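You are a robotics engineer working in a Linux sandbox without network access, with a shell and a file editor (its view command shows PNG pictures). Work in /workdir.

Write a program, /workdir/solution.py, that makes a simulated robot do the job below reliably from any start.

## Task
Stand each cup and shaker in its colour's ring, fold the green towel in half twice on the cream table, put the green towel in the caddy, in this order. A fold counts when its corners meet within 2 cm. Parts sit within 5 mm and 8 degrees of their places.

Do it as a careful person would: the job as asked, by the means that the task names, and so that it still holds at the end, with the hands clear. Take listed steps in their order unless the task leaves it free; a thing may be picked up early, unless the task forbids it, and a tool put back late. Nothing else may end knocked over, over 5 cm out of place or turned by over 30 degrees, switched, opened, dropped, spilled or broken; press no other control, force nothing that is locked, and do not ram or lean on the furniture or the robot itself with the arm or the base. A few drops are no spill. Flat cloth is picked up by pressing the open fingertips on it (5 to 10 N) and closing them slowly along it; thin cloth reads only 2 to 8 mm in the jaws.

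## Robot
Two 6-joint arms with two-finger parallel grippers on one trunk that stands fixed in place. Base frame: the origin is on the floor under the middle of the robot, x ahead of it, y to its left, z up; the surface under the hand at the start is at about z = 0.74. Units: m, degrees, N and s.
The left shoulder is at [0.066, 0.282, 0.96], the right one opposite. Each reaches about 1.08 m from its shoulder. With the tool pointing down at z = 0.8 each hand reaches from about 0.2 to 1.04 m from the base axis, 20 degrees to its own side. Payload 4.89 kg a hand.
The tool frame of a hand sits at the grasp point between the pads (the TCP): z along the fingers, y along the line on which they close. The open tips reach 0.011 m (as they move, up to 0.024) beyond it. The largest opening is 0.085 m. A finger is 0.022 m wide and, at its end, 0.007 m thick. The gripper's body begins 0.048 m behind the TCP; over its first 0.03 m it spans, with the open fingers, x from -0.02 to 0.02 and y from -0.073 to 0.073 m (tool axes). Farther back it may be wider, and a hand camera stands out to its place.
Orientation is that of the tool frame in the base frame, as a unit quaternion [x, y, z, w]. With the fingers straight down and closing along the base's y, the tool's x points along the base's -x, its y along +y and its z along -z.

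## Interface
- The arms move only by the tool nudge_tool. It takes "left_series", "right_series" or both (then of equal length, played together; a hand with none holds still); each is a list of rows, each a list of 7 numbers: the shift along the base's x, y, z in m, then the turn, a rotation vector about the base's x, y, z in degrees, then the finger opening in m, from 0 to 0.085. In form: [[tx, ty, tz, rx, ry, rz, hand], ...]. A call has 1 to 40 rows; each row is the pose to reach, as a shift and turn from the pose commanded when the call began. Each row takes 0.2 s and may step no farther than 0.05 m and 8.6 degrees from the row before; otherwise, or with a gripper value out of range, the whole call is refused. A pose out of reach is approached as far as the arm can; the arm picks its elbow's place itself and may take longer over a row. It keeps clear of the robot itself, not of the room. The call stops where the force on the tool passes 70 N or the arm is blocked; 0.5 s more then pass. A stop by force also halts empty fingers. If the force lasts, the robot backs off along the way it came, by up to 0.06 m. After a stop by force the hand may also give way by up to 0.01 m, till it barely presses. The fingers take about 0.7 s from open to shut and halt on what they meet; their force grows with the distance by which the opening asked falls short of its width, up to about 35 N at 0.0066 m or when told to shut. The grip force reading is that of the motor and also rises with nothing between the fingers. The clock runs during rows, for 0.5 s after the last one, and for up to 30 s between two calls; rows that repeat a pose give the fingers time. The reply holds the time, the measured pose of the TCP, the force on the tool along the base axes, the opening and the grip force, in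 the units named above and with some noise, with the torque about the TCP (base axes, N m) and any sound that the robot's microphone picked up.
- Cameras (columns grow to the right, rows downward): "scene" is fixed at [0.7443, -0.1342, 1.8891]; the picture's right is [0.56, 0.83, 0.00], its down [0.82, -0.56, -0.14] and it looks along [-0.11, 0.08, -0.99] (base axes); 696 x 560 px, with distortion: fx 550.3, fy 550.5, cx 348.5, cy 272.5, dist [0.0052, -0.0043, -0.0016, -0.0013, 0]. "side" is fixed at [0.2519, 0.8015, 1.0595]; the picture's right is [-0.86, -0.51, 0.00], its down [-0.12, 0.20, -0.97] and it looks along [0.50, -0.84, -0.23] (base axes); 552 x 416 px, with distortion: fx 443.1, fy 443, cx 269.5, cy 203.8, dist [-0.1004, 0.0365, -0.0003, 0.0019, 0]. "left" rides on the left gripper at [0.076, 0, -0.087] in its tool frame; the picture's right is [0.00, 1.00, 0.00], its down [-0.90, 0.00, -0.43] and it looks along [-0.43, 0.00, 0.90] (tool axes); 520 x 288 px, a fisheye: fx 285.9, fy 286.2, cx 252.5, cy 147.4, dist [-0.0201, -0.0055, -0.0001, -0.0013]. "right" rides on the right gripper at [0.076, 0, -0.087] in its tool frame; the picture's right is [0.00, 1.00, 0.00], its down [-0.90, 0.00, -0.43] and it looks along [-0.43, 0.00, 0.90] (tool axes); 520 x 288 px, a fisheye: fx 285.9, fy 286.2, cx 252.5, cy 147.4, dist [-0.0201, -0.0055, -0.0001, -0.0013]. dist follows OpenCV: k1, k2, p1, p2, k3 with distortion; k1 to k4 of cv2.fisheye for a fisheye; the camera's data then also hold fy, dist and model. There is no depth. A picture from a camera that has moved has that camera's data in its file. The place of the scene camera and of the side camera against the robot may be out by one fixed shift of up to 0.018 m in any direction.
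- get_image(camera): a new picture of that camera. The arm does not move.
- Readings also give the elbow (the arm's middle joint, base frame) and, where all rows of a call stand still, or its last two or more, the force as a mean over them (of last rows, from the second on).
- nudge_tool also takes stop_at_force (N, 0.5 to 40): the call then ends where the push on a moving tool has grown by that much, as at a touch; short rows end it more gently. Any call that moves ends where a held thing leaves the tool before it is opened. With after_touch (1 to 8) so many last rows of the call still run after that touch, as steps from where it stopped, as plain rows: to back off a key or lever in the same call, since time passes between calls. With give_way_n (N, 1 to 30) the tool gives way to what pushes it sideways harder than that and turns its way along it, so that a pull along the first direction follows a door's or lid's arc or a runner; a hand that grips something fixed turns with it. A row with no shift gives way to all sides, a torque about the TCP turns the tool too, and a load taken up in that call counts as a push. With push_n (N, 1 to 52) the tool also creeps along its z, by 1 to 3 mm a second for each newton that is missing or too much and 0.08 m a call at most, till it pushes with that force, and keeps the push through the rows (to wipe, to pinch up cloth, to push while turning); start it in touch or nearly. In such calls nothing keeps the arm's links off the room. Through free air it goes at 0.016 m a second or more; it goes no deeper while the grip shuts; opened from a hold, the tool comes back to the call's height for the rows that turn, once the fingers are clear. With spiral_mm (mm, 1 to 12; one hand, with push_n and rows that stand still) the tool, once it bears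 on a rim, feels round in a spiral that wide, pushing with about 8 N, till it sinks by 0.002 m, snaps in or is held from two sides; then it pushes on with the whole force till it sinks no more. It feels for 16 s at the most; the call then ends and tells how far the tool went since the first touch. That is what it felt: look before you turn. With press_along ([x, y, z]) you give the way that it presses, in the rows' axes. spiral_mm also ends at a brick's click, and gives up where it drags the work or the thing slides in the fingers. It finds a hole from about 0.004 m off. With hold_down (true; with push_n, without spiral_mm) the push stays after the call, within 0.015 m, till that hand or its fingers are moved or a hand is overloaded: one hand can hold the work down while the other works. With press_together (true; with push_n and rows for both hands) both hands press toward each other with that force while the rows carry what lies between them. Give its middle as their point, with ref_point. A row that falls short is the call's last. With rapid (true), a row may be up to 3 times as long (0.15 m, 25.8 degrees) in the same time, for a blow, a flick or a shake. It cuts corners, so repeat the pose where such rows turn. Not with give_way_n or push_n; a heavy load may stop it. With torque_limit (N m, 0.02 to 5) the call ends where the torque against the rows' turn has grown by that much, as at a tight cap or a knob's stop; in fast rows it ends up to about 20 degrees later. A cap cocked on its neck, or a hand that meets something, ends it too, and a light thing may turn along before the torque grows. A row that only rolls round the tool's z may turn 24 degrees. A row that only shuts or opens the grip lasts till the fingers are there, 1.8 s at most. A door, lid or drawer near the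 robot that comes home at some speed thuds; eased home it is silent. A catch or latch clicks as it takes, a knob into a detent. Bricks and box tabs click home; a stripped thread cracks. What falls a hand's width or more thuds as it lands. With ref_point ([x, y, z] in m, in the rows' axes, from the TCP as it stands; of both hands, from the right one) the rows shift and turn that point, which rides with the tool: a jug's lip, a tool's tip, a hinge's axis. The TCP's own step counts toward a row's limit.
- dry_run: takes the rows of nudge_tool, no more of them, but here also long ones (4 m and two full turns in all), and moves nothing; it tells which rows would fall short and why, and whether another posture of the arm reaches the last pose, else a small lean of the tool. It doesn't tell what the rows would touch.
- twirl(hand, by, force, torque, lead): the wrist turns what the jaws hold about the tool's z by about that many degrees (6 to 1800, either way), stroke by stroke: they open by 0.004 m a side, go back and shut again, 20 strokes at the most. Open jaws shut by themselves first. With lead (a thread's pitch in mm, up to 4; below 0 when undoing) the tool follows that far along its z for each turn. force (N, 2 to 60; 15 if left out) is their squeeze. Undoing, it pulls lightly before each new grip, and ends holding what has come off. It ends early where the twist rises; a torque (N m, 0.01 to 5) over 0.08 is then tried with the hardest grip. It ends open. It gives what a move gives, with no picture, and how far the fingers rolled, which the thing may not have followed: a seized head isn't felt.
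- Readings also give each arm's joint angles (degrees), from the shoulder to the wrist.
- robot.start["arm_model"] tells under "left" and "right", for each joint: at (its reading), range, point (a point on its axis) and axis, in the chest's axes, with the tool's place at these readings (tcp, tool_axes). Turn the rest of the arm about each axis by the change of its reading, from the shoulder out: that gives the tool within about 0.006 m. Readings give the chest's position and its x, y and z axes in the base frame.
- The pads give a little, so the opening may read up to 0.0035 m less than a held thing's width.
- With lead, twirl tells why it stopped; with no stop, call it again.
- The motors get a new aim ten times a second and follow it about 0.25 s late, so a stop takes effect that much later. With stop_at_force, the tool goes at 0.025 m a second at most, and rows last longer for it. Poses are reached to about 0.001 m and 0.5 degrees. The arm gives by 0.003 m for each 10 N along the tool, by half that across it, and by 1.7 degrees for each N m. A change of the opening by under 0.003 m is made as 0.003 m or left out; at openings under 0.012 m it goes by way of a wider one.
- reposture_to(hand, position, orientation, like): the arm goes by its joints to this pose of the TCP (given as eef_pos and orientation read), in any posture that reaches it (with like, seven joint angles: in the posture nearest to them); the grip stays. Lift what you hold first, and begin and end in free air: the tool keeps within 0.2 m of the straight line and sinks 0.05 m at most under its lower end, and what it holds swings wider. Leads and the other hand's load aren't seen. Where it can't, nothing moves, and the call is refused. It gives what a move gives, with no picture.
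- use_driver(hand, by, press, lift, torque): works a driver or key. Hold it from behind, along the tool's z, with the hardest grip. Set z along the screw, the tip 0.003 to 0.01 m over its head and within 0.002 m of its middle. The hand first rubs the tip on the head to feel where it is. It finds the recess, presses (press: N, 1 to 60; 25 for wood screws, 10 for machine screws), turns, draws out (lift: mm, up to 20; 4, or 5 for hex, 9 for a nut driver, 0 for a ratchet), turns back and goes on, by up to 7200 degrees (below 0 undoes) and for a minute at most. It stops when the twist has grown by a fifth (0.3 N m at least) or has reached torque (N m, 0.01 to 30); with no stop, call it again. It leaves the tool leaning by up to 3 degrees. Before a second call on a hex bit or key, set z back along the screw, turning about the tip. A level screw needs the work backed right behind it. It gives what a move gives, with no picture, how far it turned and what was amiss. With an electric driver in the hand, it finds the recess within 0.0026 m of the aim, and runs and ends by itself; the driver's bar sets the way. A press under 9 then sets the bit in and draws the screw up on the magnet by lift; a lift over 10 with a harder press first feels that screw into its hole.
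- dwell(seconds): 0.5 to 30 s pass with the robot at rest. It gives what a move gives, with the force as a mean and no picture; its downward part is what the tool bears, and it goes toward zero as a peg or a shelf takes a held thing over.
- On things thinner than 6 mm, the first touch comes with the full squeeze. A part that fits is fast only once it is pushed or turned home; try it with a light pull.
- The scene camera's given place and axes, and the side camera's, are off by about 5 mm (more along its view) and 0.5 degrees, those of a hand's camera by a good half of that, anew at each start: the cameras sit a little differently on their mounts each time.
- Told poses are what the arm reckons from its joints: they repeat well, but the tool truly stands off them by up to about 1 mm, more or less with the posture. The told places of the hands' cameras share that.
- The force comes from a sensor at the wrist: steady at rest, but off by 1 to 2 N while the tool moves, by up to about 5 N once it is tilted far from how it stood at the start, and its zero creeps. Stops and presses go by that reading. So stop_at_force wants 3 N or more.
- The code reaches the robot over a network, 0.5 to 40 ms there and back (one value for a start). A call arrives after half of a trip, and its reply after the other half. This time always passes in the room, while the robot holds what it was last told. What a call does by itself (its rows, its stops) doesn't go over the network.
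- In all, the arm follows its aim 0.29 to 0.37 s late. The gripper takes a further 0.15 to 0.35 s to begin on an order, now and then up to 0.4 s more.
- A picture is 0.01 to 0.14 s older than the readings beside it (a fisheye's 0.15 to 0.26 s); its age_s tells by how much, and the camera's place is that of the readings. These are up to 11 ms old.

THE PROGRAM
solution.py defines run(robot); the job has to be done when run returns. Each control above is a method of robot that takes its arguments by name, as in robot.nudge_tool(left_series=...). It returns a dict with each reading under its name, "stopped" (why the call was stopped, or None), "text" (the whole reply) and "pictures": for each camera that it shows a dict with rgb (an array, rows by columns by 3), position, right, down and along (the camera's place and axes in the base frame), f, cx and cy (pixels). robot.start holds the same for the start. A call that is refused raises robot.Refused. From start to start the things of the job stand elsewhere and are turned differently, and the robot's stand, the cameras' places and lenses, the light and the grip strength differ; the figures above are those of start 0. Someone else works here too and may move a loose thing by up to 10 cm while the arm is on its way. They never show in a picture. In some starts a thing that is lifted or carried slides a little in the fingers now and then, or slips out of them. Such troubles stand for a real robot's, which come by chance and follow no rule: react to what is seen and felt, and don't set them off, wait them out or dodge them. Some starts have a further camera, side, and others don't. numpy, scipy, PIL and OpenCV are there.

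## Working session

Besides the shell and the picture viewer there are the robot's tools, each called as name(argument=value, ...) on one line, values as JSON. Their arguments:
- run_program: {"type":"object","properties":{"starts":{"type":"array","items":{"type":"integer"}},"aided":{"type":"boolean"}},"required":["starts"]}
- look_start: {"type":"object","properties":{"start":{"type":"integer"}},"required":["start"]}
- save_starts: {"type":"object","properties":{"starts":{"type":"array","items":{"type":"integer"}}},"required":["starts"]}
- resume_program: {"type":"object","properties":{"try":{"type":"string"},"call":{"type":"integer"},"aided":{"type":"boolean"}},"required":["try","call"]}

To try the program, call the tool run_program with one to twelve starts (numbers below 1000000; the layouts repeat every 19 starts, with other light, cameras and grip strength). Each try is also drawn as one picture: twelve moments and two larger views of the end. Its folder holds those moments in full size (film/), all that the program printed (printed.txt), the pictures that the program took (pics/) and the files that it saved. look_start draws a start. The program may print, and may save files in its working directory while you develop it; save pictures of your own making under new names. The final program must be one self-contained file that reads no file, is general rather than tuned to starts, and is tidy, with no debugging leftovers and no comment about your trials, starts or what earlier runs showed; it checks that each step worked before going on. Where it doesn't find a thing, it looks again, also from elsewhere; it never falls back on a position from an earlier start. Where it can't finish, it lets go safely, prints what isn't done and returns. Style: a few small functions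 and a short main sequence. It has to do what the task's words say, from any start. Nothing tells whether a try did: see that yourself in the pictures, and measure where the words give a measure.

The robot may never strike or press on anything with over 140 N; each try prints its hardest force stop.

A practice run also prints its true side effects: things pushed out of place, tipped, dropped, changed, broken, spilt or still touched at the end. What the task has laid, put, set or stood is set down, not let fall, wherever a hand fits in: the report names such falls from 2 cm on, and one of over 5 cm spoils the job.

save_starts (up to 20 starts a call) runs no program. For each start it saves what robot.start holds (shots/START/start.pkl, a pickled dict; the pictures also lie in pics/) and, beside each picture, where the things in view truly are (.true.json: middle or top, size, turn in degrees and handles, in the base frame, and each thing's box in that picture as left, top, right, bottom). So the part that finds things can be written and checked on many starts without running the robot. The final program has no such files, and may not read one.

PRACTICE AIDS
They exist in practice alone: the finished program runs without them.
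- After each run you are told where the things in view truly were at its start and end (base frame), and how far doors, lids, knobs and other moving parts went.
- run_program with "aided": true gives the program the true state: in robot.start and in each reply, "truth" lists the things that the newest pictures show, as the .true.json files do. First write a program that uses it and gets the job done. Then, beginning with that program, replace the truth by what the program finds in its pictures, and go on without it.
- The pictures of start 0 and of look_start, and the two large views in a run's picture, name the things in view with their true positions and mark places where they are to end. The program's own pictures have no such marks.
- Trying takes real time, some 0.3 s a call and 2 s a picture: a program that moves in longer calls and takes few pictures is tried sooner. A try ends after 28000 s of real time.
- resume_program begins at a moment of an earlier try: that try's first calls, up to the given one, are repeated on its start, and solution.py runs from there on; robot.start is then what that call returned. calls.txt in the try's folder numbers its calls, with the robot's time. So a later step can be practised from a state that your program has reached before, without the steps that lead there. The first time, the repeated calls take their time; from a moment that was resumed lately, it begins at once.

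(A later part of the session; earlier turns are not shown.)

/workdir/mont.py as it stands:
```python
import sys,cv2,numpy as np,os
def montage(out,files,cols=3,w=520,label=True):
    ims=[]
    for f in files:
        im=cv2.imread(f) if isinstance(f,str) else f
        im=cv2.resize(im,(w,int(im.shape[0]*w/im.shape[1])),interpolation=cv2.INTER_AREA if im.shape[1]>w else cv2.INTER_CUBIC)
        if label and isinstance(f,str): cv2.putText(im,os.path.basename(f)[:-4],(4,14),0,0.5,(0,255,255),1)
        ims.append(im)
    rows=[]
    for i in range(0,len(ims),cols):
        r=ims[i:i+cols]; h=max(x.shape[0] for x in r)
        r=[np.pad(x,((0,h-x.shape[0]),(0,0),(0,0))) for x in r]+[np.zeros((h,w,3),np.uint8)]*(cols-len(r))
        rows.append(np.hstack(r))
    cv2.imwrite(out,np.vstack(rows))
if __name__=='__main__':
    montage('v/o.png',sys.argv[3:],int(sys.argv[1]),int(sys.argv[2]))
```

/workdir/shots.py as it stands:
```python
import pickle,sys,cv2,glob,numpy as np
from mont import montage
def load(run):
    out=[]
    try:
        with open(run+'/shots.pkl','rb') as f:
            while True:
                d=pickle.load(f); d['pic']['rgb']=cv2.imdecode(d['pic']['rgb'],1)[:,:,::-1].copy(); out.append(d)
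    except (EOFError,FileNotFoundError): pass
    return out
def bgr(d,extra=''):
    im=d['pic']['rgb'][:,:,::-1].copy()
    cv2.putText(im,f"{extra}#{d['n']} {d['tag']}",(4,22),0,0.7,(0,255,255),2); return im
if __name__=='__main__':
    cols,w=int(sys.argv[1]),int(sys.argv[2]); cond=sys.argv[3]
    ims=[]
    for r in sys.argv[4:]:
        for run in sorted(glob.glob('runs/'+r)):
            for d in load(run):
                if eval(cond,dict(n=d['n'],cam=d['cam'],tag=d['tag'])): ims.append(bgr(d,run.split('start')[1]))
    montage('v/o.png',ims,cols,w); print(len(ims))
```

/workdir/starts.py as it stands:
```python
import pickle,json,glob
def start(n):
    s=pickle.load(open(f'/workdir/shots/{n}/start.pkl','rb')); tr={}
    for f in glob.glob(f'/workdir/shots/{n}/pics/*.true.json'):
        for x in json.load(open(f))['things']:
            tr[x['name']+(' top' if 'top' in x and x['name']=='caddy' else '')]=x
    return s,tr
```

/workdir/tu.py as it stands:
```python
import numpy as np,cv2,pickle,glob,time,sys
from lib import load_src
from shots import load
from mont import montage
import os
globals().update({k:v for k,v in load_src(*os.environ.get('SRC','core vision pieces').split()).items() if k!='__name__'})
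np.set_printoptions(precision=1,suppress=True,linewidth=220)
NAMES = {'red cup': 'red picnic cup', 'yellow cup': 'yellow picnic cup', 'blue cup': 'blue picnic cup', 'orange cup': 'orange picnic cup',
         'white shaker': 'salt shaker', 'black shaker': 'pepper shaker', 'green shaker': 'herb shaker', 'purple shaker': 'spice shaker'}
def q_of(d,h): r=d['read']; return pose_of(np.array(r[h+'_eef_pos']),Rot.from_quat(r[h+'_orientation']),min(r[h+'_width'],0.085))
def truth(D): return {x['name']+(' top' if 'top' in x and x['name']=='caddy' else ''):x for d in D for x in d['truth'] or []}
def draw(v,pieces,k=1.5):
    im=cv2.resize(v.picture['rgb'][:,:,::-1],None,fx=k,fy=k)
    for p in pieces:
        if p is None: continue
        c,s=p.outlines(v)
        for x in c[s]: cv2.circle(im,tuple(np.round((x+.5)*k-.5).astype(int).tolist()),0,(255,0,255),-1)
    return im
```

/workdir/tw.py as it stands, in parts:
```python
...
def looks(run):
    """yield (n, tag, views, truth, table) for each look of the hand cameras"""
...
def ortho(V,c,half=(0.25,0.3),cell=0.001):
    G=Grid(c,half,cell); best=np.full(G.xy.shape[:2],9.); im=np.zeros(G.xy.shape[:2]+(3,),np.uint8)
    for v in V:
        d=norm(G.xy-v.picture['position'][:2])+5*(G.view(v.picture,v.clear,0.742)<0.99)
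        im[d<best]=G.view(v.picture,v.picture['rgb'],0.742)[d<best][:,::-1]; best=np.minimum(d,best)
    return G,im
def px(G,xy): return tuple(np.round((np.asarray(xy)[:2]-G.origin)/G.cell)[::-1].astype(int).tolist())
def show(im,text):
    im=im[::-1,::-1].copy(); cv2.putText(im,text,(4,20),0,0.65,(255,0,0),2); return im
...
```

View /workdir/v/o.png

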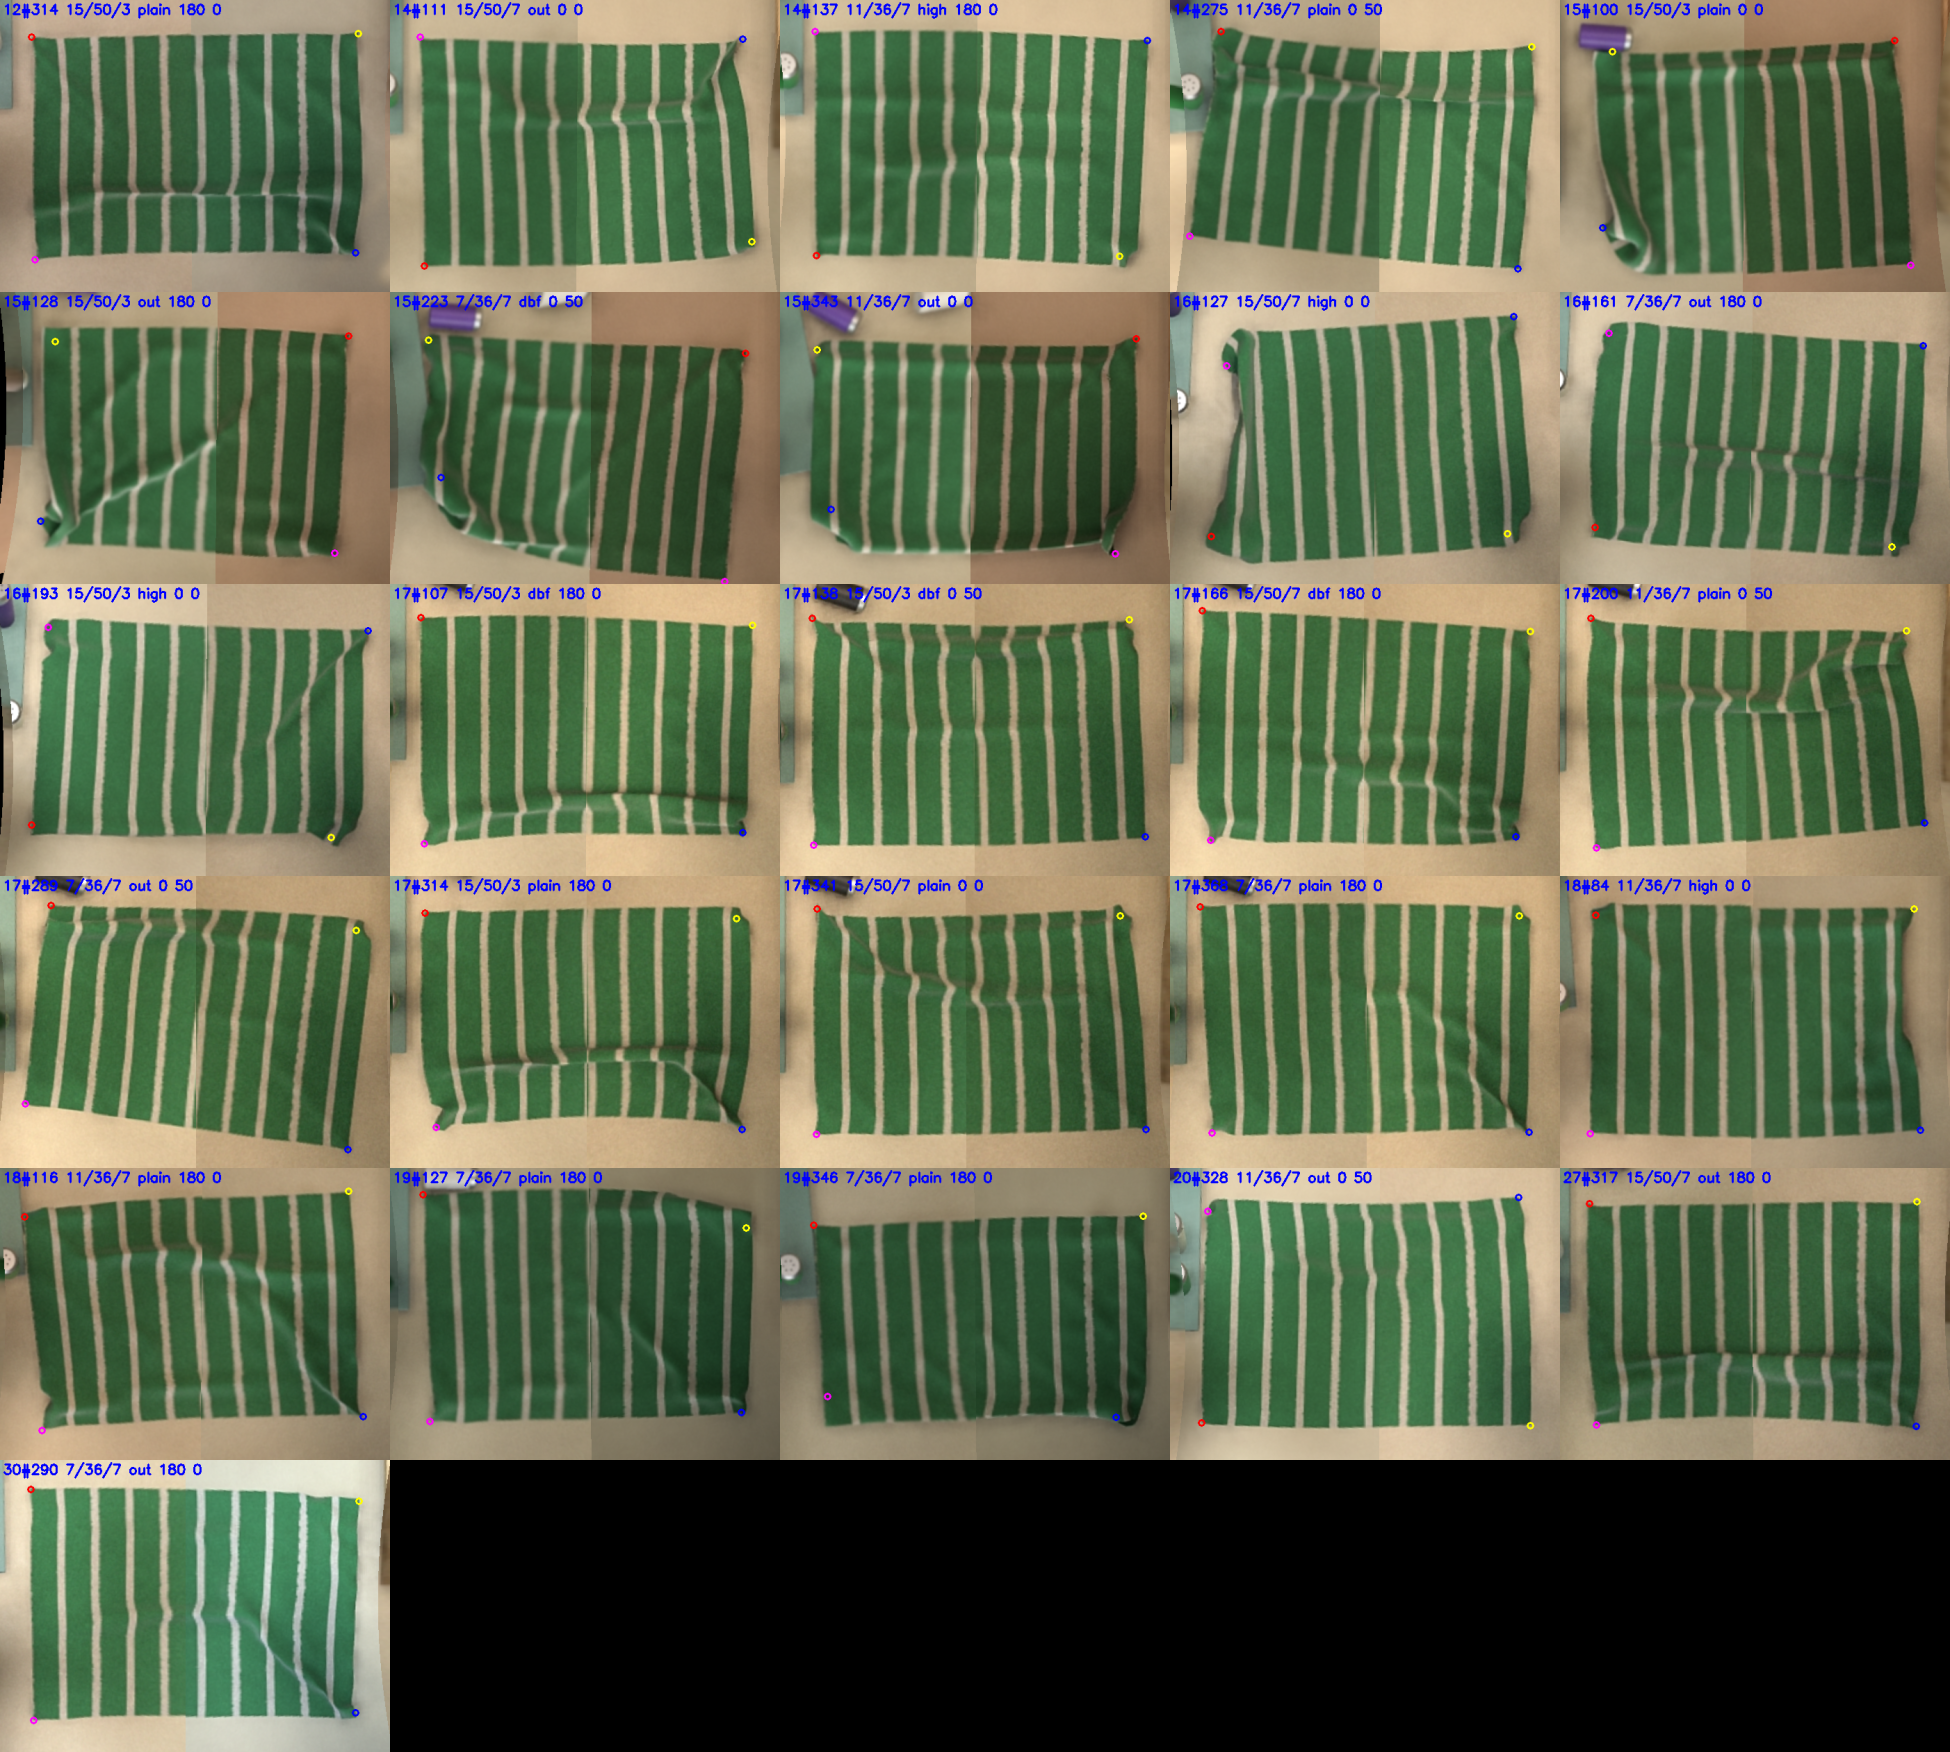

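```bash
cd /workdir && python3 - <<'E'
import os; os.environ['SRC']='core vision pieces caddy move plan room cloth'
from tw import *
ims=[]
for s,k in ((17,1),(16,3),(16,1),(15,2)):
    row=[]
    for n,tag,cams,views,tr,T in looks(f'runs/015_start{s}'):
        t=tr.get('green towel')
        if t and tag in('T','T/find_towel') and len(cams)==2 or t and 'take_tail' in tag:
            V=views(); c=np.array(t['own_corners'][k])
            if c[2]>0.79: continue
            G,im=ortho(V,c,0.06,0.0005); cv2.circle(im,px(G,c),4,(0,0,255),1); row.append(show(im,f'{s}c{k}#{n}'))
    row=row[:10]; ims+=row+[np.zeros_like(row[0])]*(10-len(row))
montage('v/o.png',ims,10,195)
E
python3 - <<'E'
import os; os.chdir('/workdir')
from shots import *
ims=[]
for s in (17,18,14):
    ims+=[bgr(dict(d,tag=d['cam']),str(s)) for d in load(f'runs/015_start{s}') if d['tag']=='T held'][:4]
montage('v/o2.png',ims,4,480)
E
```

```text
(no output)
```

View /workdir/v/o.png

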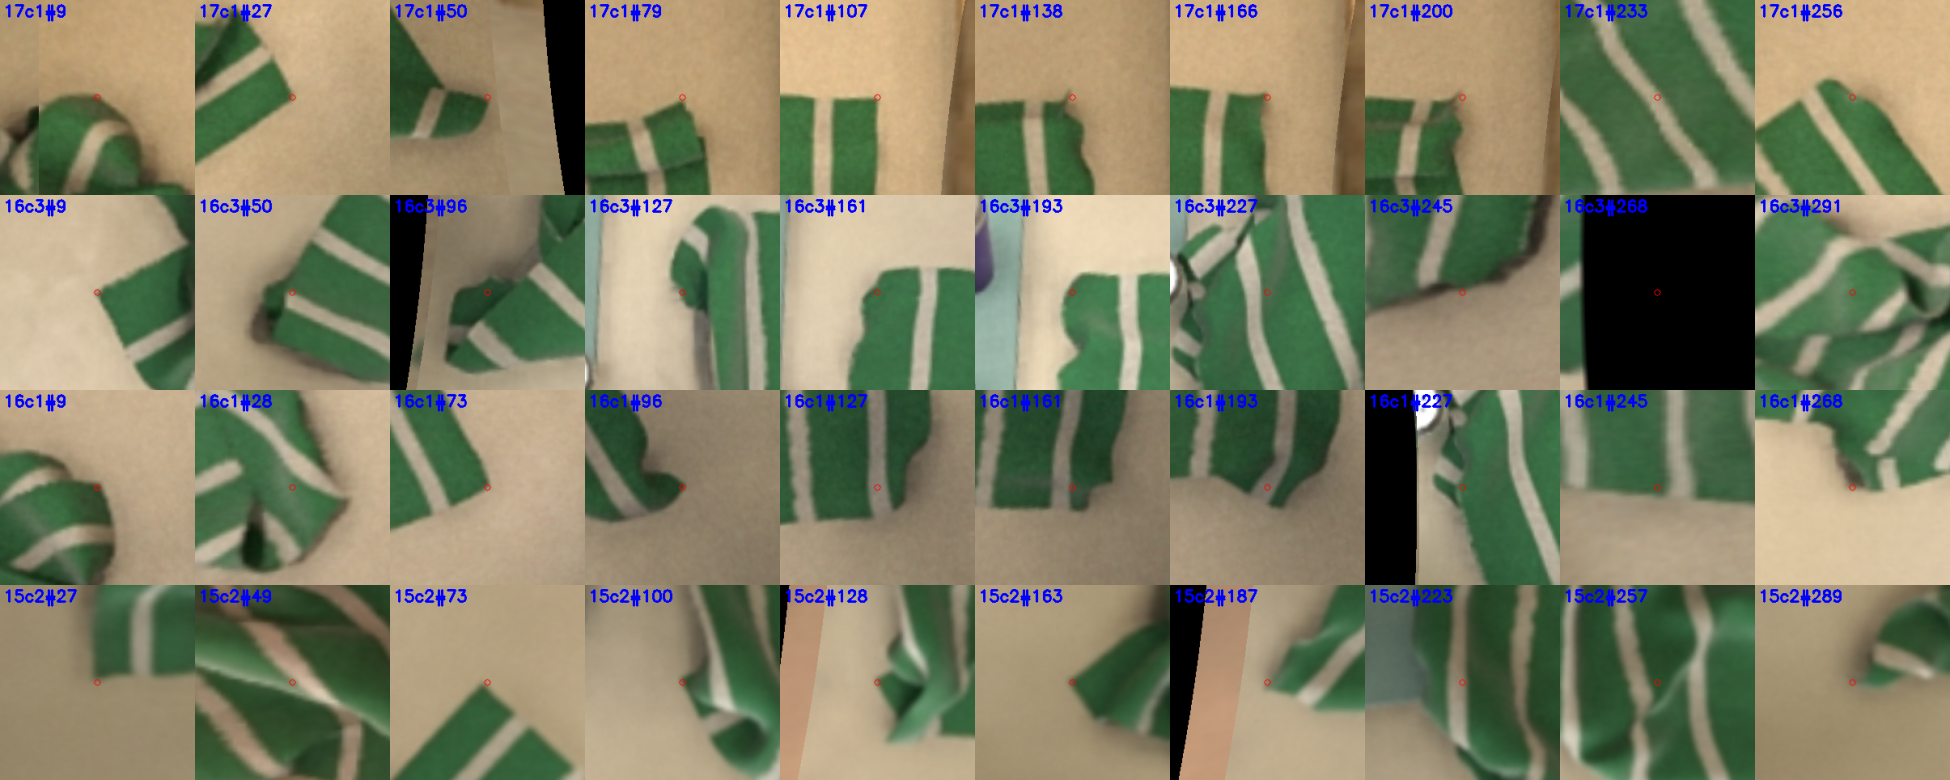

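View /workdir/v/o2.png

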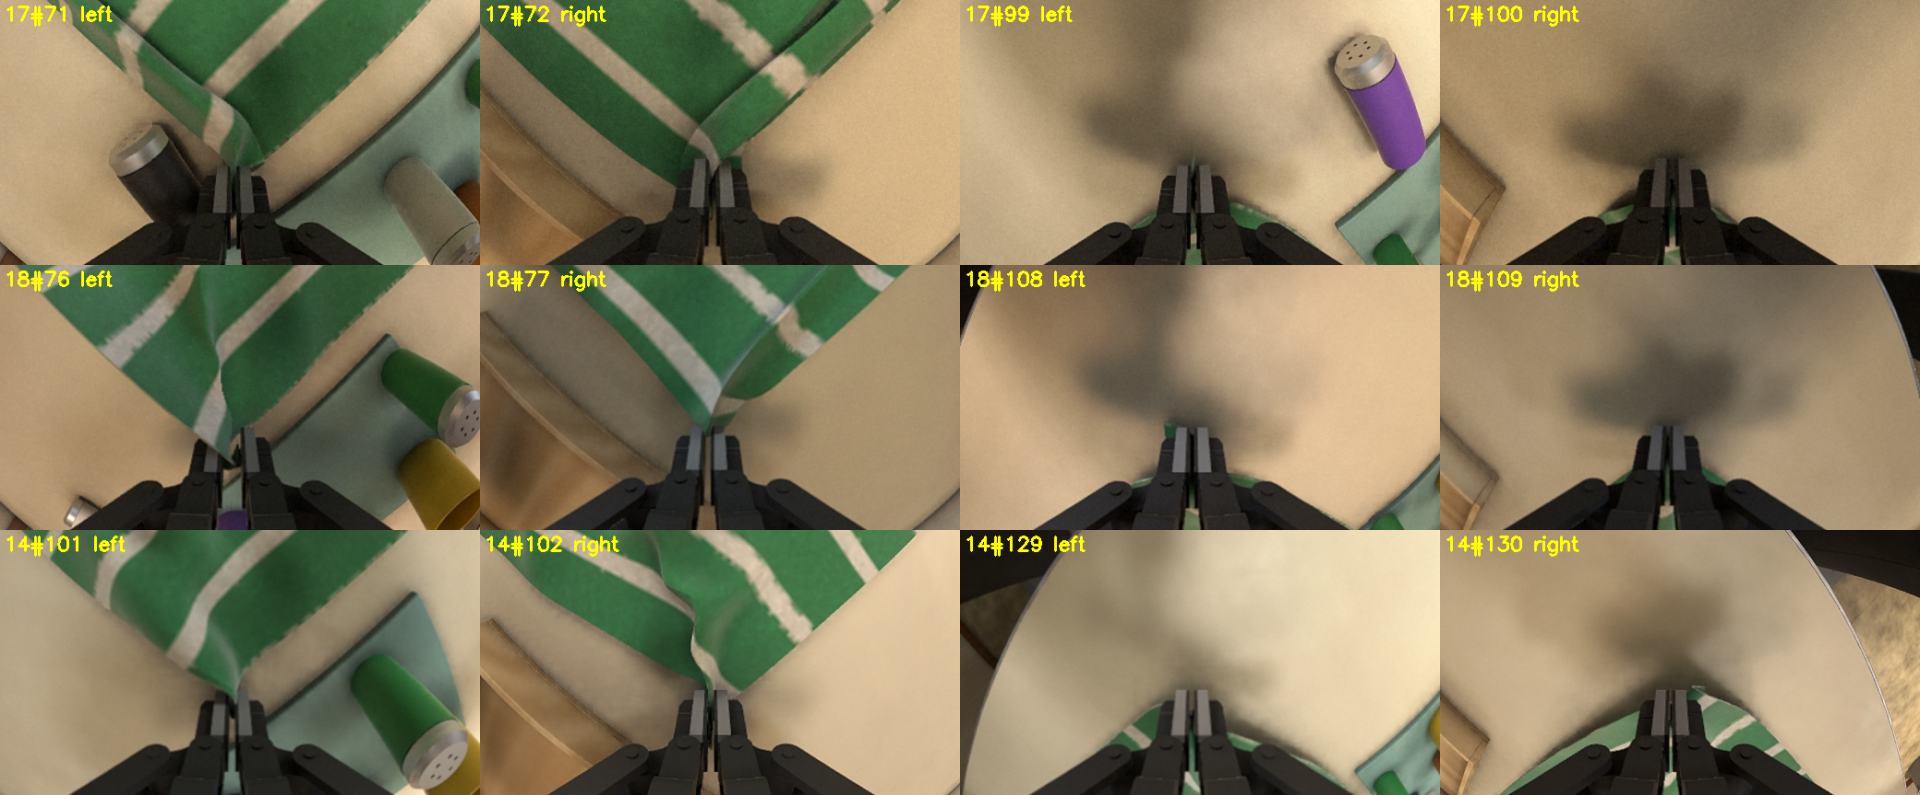

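```bash
cd /workdir; cat build.sh; wc -l src/*.py; cat src/core.py
```

```text
#!/bin/bash
cd /workdir; F=""; for f in "$@"; do F="$F src/$f.py"; done; cat $F > solution.py; python3 -c "import ast;ast.parse(open('solution.py').read())" && date
    67 src/caddy.py
   113 src/cloth.py
   241 src/core.py
    58 src/dev.py
    46 src/exp1.py
    60 src/exp2.py
   100 src/exp3.py
    44 src/exp4.py
    41 src/exp5.py
    41 src/exp6.py
    60 src/exp7.py
    40 src/exp8.py
    64 src/exp9.py
   216 src/handle.py
    43 src/move.py
   199 src/pieces.py
    31 src/plan.py
   143 src/room.py
   283 src/towel.py
   240 src/vision.py
  2130 total
"""Stands the cups and shakers in their rings, folds the towel twice and lays it in the caddy."""
from collections import Counter
from copy import copy
from dataclasses import dataclass, replace

import cv2
import numpy as np
from scipy import ndimage
from scipy.optimize import linear_sum_assignment
from scipy.spatial import cKDTree
from scipy.spatial.transform import Rotation as Rot

HANDS = ("left", "right")
SIDE = {"left": 1.0, "right": -1.0}
OTHER = {"left": "right", "right": "left"}
UP = np.array([0.0, 0.0, 1.0])
TABLE_Z = 0.74
TABLE_HALF = np.array([0.4, 0.6])
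FULL_OPEN = 0.085


class Failed(Exception):
    """A step did not work and cannot be repaired."""


class Mishap(Exception):
    """A step did not work and can be begun again."""


def norm(v):
    return np.linalg.norm(v, axis=-1)


def unit(v):
    v = np.asarray(v, float)
    return v / np.maximum(norm(v), 1e-12)[..., None]


def dot(a, b):
    return (a * b).sum(axis=-1)


def heading(degrees):
    return np.stack([np.cos(np.radians(degrees)), np.sin(np.radians(degrees))], axis=-1)


def bearing(v):
    return np.degrees(np.arctan2(np.asarray(v)[..., 1], np.asarray(v)[..., 0]))


def wrap(degrees, period=360.0):
    return (degrees + period / 2) % period - period / 2


def across(v):
    return np.stack([-v[..., 1], v[..., 0]], axis=-1)


def turned(xy, degrees):
    xy, (c, s) = np.asarray(xy, float), heading(degrees)
    return c * xy + s * across(xy)


def at_height(xy, z):
    xy = np.asarray(xy, float)[..., :2]
    return np.concatenate([xy, np.broadcast_to(z, xy.shape[:-1])[..., None]], axis=-1)


# ---------------------------------------------------------------- arms
# A pose is [x, y, z, lean_x, lean_y, yaw, opening]: the tool hangs straight down, is turned by
# yaw about the vertical, and then its wrist leans toward (lean_x, lean_y) by that many degrees.

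DOWN = Rot.from_quat([0, 1, 0, 0])


def pose(xy, z, yaw=0.0, opening=FULL_OPEN, lean=(0.0, 0.0)):
    return np.array([xy[0], xy[1], z, lean[0], lean[1], yaw, opening], float)


def leaning(lean):
    return Rot.from_rotvec(at_height(across(lean), 0.0), degrees=True)


def rotation(q):
    return leaning(q[..., 3:5]) * Rot.from_rotvec(q[..., 5:6] * UP, degrees=True) * DOWN


def pose_of(position, turn, opening, near_yaw=0.0):
    back = -turn.apply(UP)
    lean = unit(back[..., :2]) * np.degrees(np.arccos(np.clip(back[..., 2:], -1, 1)))
    yaw = near_yaw + wrap(bearing((leaning(-lean) * turn).apply([-1, 0, 0])) - near_yaw)
    return np.concatenate([position, lean, np.stack(np.broadcast_arrays(yaw, opening), axis=-1)], axis=-1)


def shifted(q, by):
    q = q.copy()
    q[..., :np.shape(by)[-1]] += by
    return q


def raised(q, by):
    return shifted(q, np.multiply.outer(by, UP))


def opened(q, opening):
    q = q.copy()
    q[..., 6] = opening
    return q


def tip_reach(opening):
    """How far the fingertips stand beyond the TCP."""
    return np.sqrt(0.0575 ** 2 - (opening / 2 - 0.0055) ** 2) - 0.033


class Rig:
    """Moves both arms through lists of poses and keeps track of where they were sent."""

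    def __init__(self, robot):
        self.robot = robot
        self.reply = robot.start
        self.at = {h: pose((0, 0), 0, opening=min(robot.start[h + "_width"], FULL_OPEN)) for h in HANDS}
        self.at = {h: self.measured(h) for h in HANDS}

    def measured(self, hand):
        turn = Rot.from_quat(self.reply[hand + "_orientation"])
        return pose_of(self.reply[hand + "_eef_pos"], turn, self.at[hand][6], self.at[hand][5])

    def width(self, hand):
        return self.reply[hand + "_width"]

    def force(self, hand):
        return np.array(self.reply.get(hand + "_mean force", self.reply[hand + "_force"]))

    def move(self, paths, step=0.048, hold=0, **options):
        """Plays {hand: [poses]} together; returns why it ended early, or None."""
        hands = list(paths)
        last, rows = np.array([self.at[h] for h in hands]), []
        for i in range(max(len(path) for path in paths.values())):
            goal = np.array([paths[h][min(i, len(paths[h]) - 1)] for h in hands])
            d = goal - last
            n = max(norm(d[:, :3]).max() / step, np.hypot(norm(d[:, 3:5]), 1.3 * d[:, 5]).max() / 8.3, 1)
            n = int(np.ceil(n - 1e-6))
            rows += [last + d * k / n for k in range(1, n + 1)]
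            last = goal
        rows += rows[-1:] * hold
        while rows:
            swing = [abs(row - rows[0])[:, 3:6].sum(axis=1).max() for row in rows[:40]]
            count = next((i for i, s in enumerate(swing) if s > 160), len(swing))
            stop = self.play(hands, np.array(rows[:count]), options)
            if stop:
                return stop
            rows = rows[count:]
        return None

    def play(self, hands, rows, options):
        series = {}
        for i, h in enumerate(hands):
            turns = (rotation(rows[:, i]) * rotation(self.at[h]).inv()).as_rotvec(degrees=True)
            series[h + "_series"] = np.column_stack(
                [rows[:, i, :3] - self.at[h][:3], turns, np.clip(rows[:, i, 6], 0, FULL_OPEN)]).tolist()
        try:
            self.reply = self.robot.nudge_tool(**series, **options)
        except self.robot.Refused as refusal:
            return f"refused: {refusal}"
        stop = self.reply["stopped"]
        for i, h in enumerate(hands):
            self.at[h] = rows[np.argmin(norm(rows[:, i, :3] - self.reply[h + "_eef_pos"])) if stop else -1, i].copy()
            self.at[h][6] = rows[-1, i, 6]
            real = self.measured(h)
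            off = norm(real[:3] - self.at[h][:3])
            if off > 0.008 or (rotation(real) * rotation(self.at[h]).inv()).magnitude() > 0.07:
                stop = stop or "fell short"
            if stop or (off > 0.0007 and norm(self.force(h)) < 3):
                self.at[h] = real
        return stop

    def go(self, hand, *path, **options):
        return self.move({hand: path}, **options)

    def grip(self, hands, opening):
        self.move({h: [opened(self.at[h], opening)] for h in hands})

    def pictures(self, *cameras):
        self.reply = self.robot.dwell(seconds=0.5)
        return [self.robot.get_image(camera=camera)["pictures"][camera] for camera in cameras]


def hand_spheres(opening):
    """Spheres (x, y, z, radius in the tool frame) that enclose fingers, palm, camera and wrist."""
    half, tip = opening / 2, tip_reach(opening)
    finger = [(x, half + r, tip - back, r) for x in (-0.007, 0.007)
              for back, r in ((0.004, 0.004), (0.016, 0.005), (0.03, 0.007))]
    finger += [(0, half + 0.013, tip - 0.046, 0.015), (0, 0.03 + 0.55 * half, -0.068, 0.021)]
    body = [(0, 0, -0.09, 0.04), (0, 0, -0.14, 0.042), (0, 0, -0.19, 0.046), (0, 0, -0.255, 0.06),
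            (0.082, 0, -0.1, 0.027), (0.05, 0, -0.12, 0.025)]
    return np.array(finger + [(x, -y, z, r) for x, y, z, r in finger] + body)


def shoulder(hand):
    return np.array([0.06, SIDE[hand] * 0.42, 0.96])


def arm_shape(hand, poses):
    """For each pose: the spheres of hand and wrist, their radii, the reach left and the last joint's angle."""
    axes = rotation(poses).as_matrix()
    wrist = poses[:, :3] - 0.242 * axes[:, :, 2]
    out = (wrist - shoulder(hand))[:, :2]
    swing = bearing(out) + SIDE[hand] * np.degrees(np.arcsin(np.minimum(0.134 / norm(out), 1)))
    lateral = at_height(across(heading(swing)), 0.0)
    ahead = unit(np.cross(axes[:, :, 2], lateral))
    knee = wrist - 0.1 * ahead
    forearm = knee + SIDE[hand] * 0.127 * lateral
    local = hand_spheres(poses[0, 6])
    centres = np.concatenate([poses[:, None, :3] + np.einsum("nij,kj->nki", axes, local[:, :3]),
                              np.stack([knee, forearm, forearm + SIDE[hand] * 0.02 * lateral], axis=1)], axis=1)
    roll = np.degrees(np.arccos(np.clip(-dot(axes[:, :, 0], ahead), -1, 1)))
    return (centres, np.append(local[:, 3], [0.06, 0.06, 0.05]), 0.817 - norm(forearm - shoulder(hand)),
            np.maximum(roll, abs(poses[:, 5] - swing)))


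IMPOSSIBLE = 10.0


def risk(hand, poses, table, clouds=()):
    """A cost for each pose: 0 with room to spare all round, IMPOSSIBLE or more where it cannot be taken."""
    centres, radii, reach, roll = arm_shape(hand, poses)
    x, y, z = np.moveaxis(centres - at_height(table, TABLE_Z), -1, 0)
    walls = (np.minimum(TABLE_HALF[0] - x, y + TABLE_HALF[1]) - radii).min(axis=1)
    floor = (z - radii - 0.08 * (y > TABLE_HALF[1])).min(axis=1)
    margins = [(walls - 0.005) / 0.06, floor / 0.004, (reach - 0.004) / 0.035, (0.655 - reach) / 0.025, (168 - roll) / 20]
    for tree, wanted in clouds:
        margins.append((tree.query(centres, distance_upper_bound=0.1)[0] - radii).min(axis=1) / wanted)
    lack = np.clip(1 - np.array(margins), 0, 5)
    return (lack ** 2).sum(axis=0) + IMPOSSIBLE * (lack > 1).any(axis=0)


def facing(hand, xy):
    """The yaw at which the last joint of that arm is in the middle of its range."""
    out = np.asarray(xy)[..., :2] - shoulder(hand)[:2]
    return bearing(out) + SIDE[hand] * np.degrees(np.arcsin(np.minimum(0.134 / norm(out), 1)))
```

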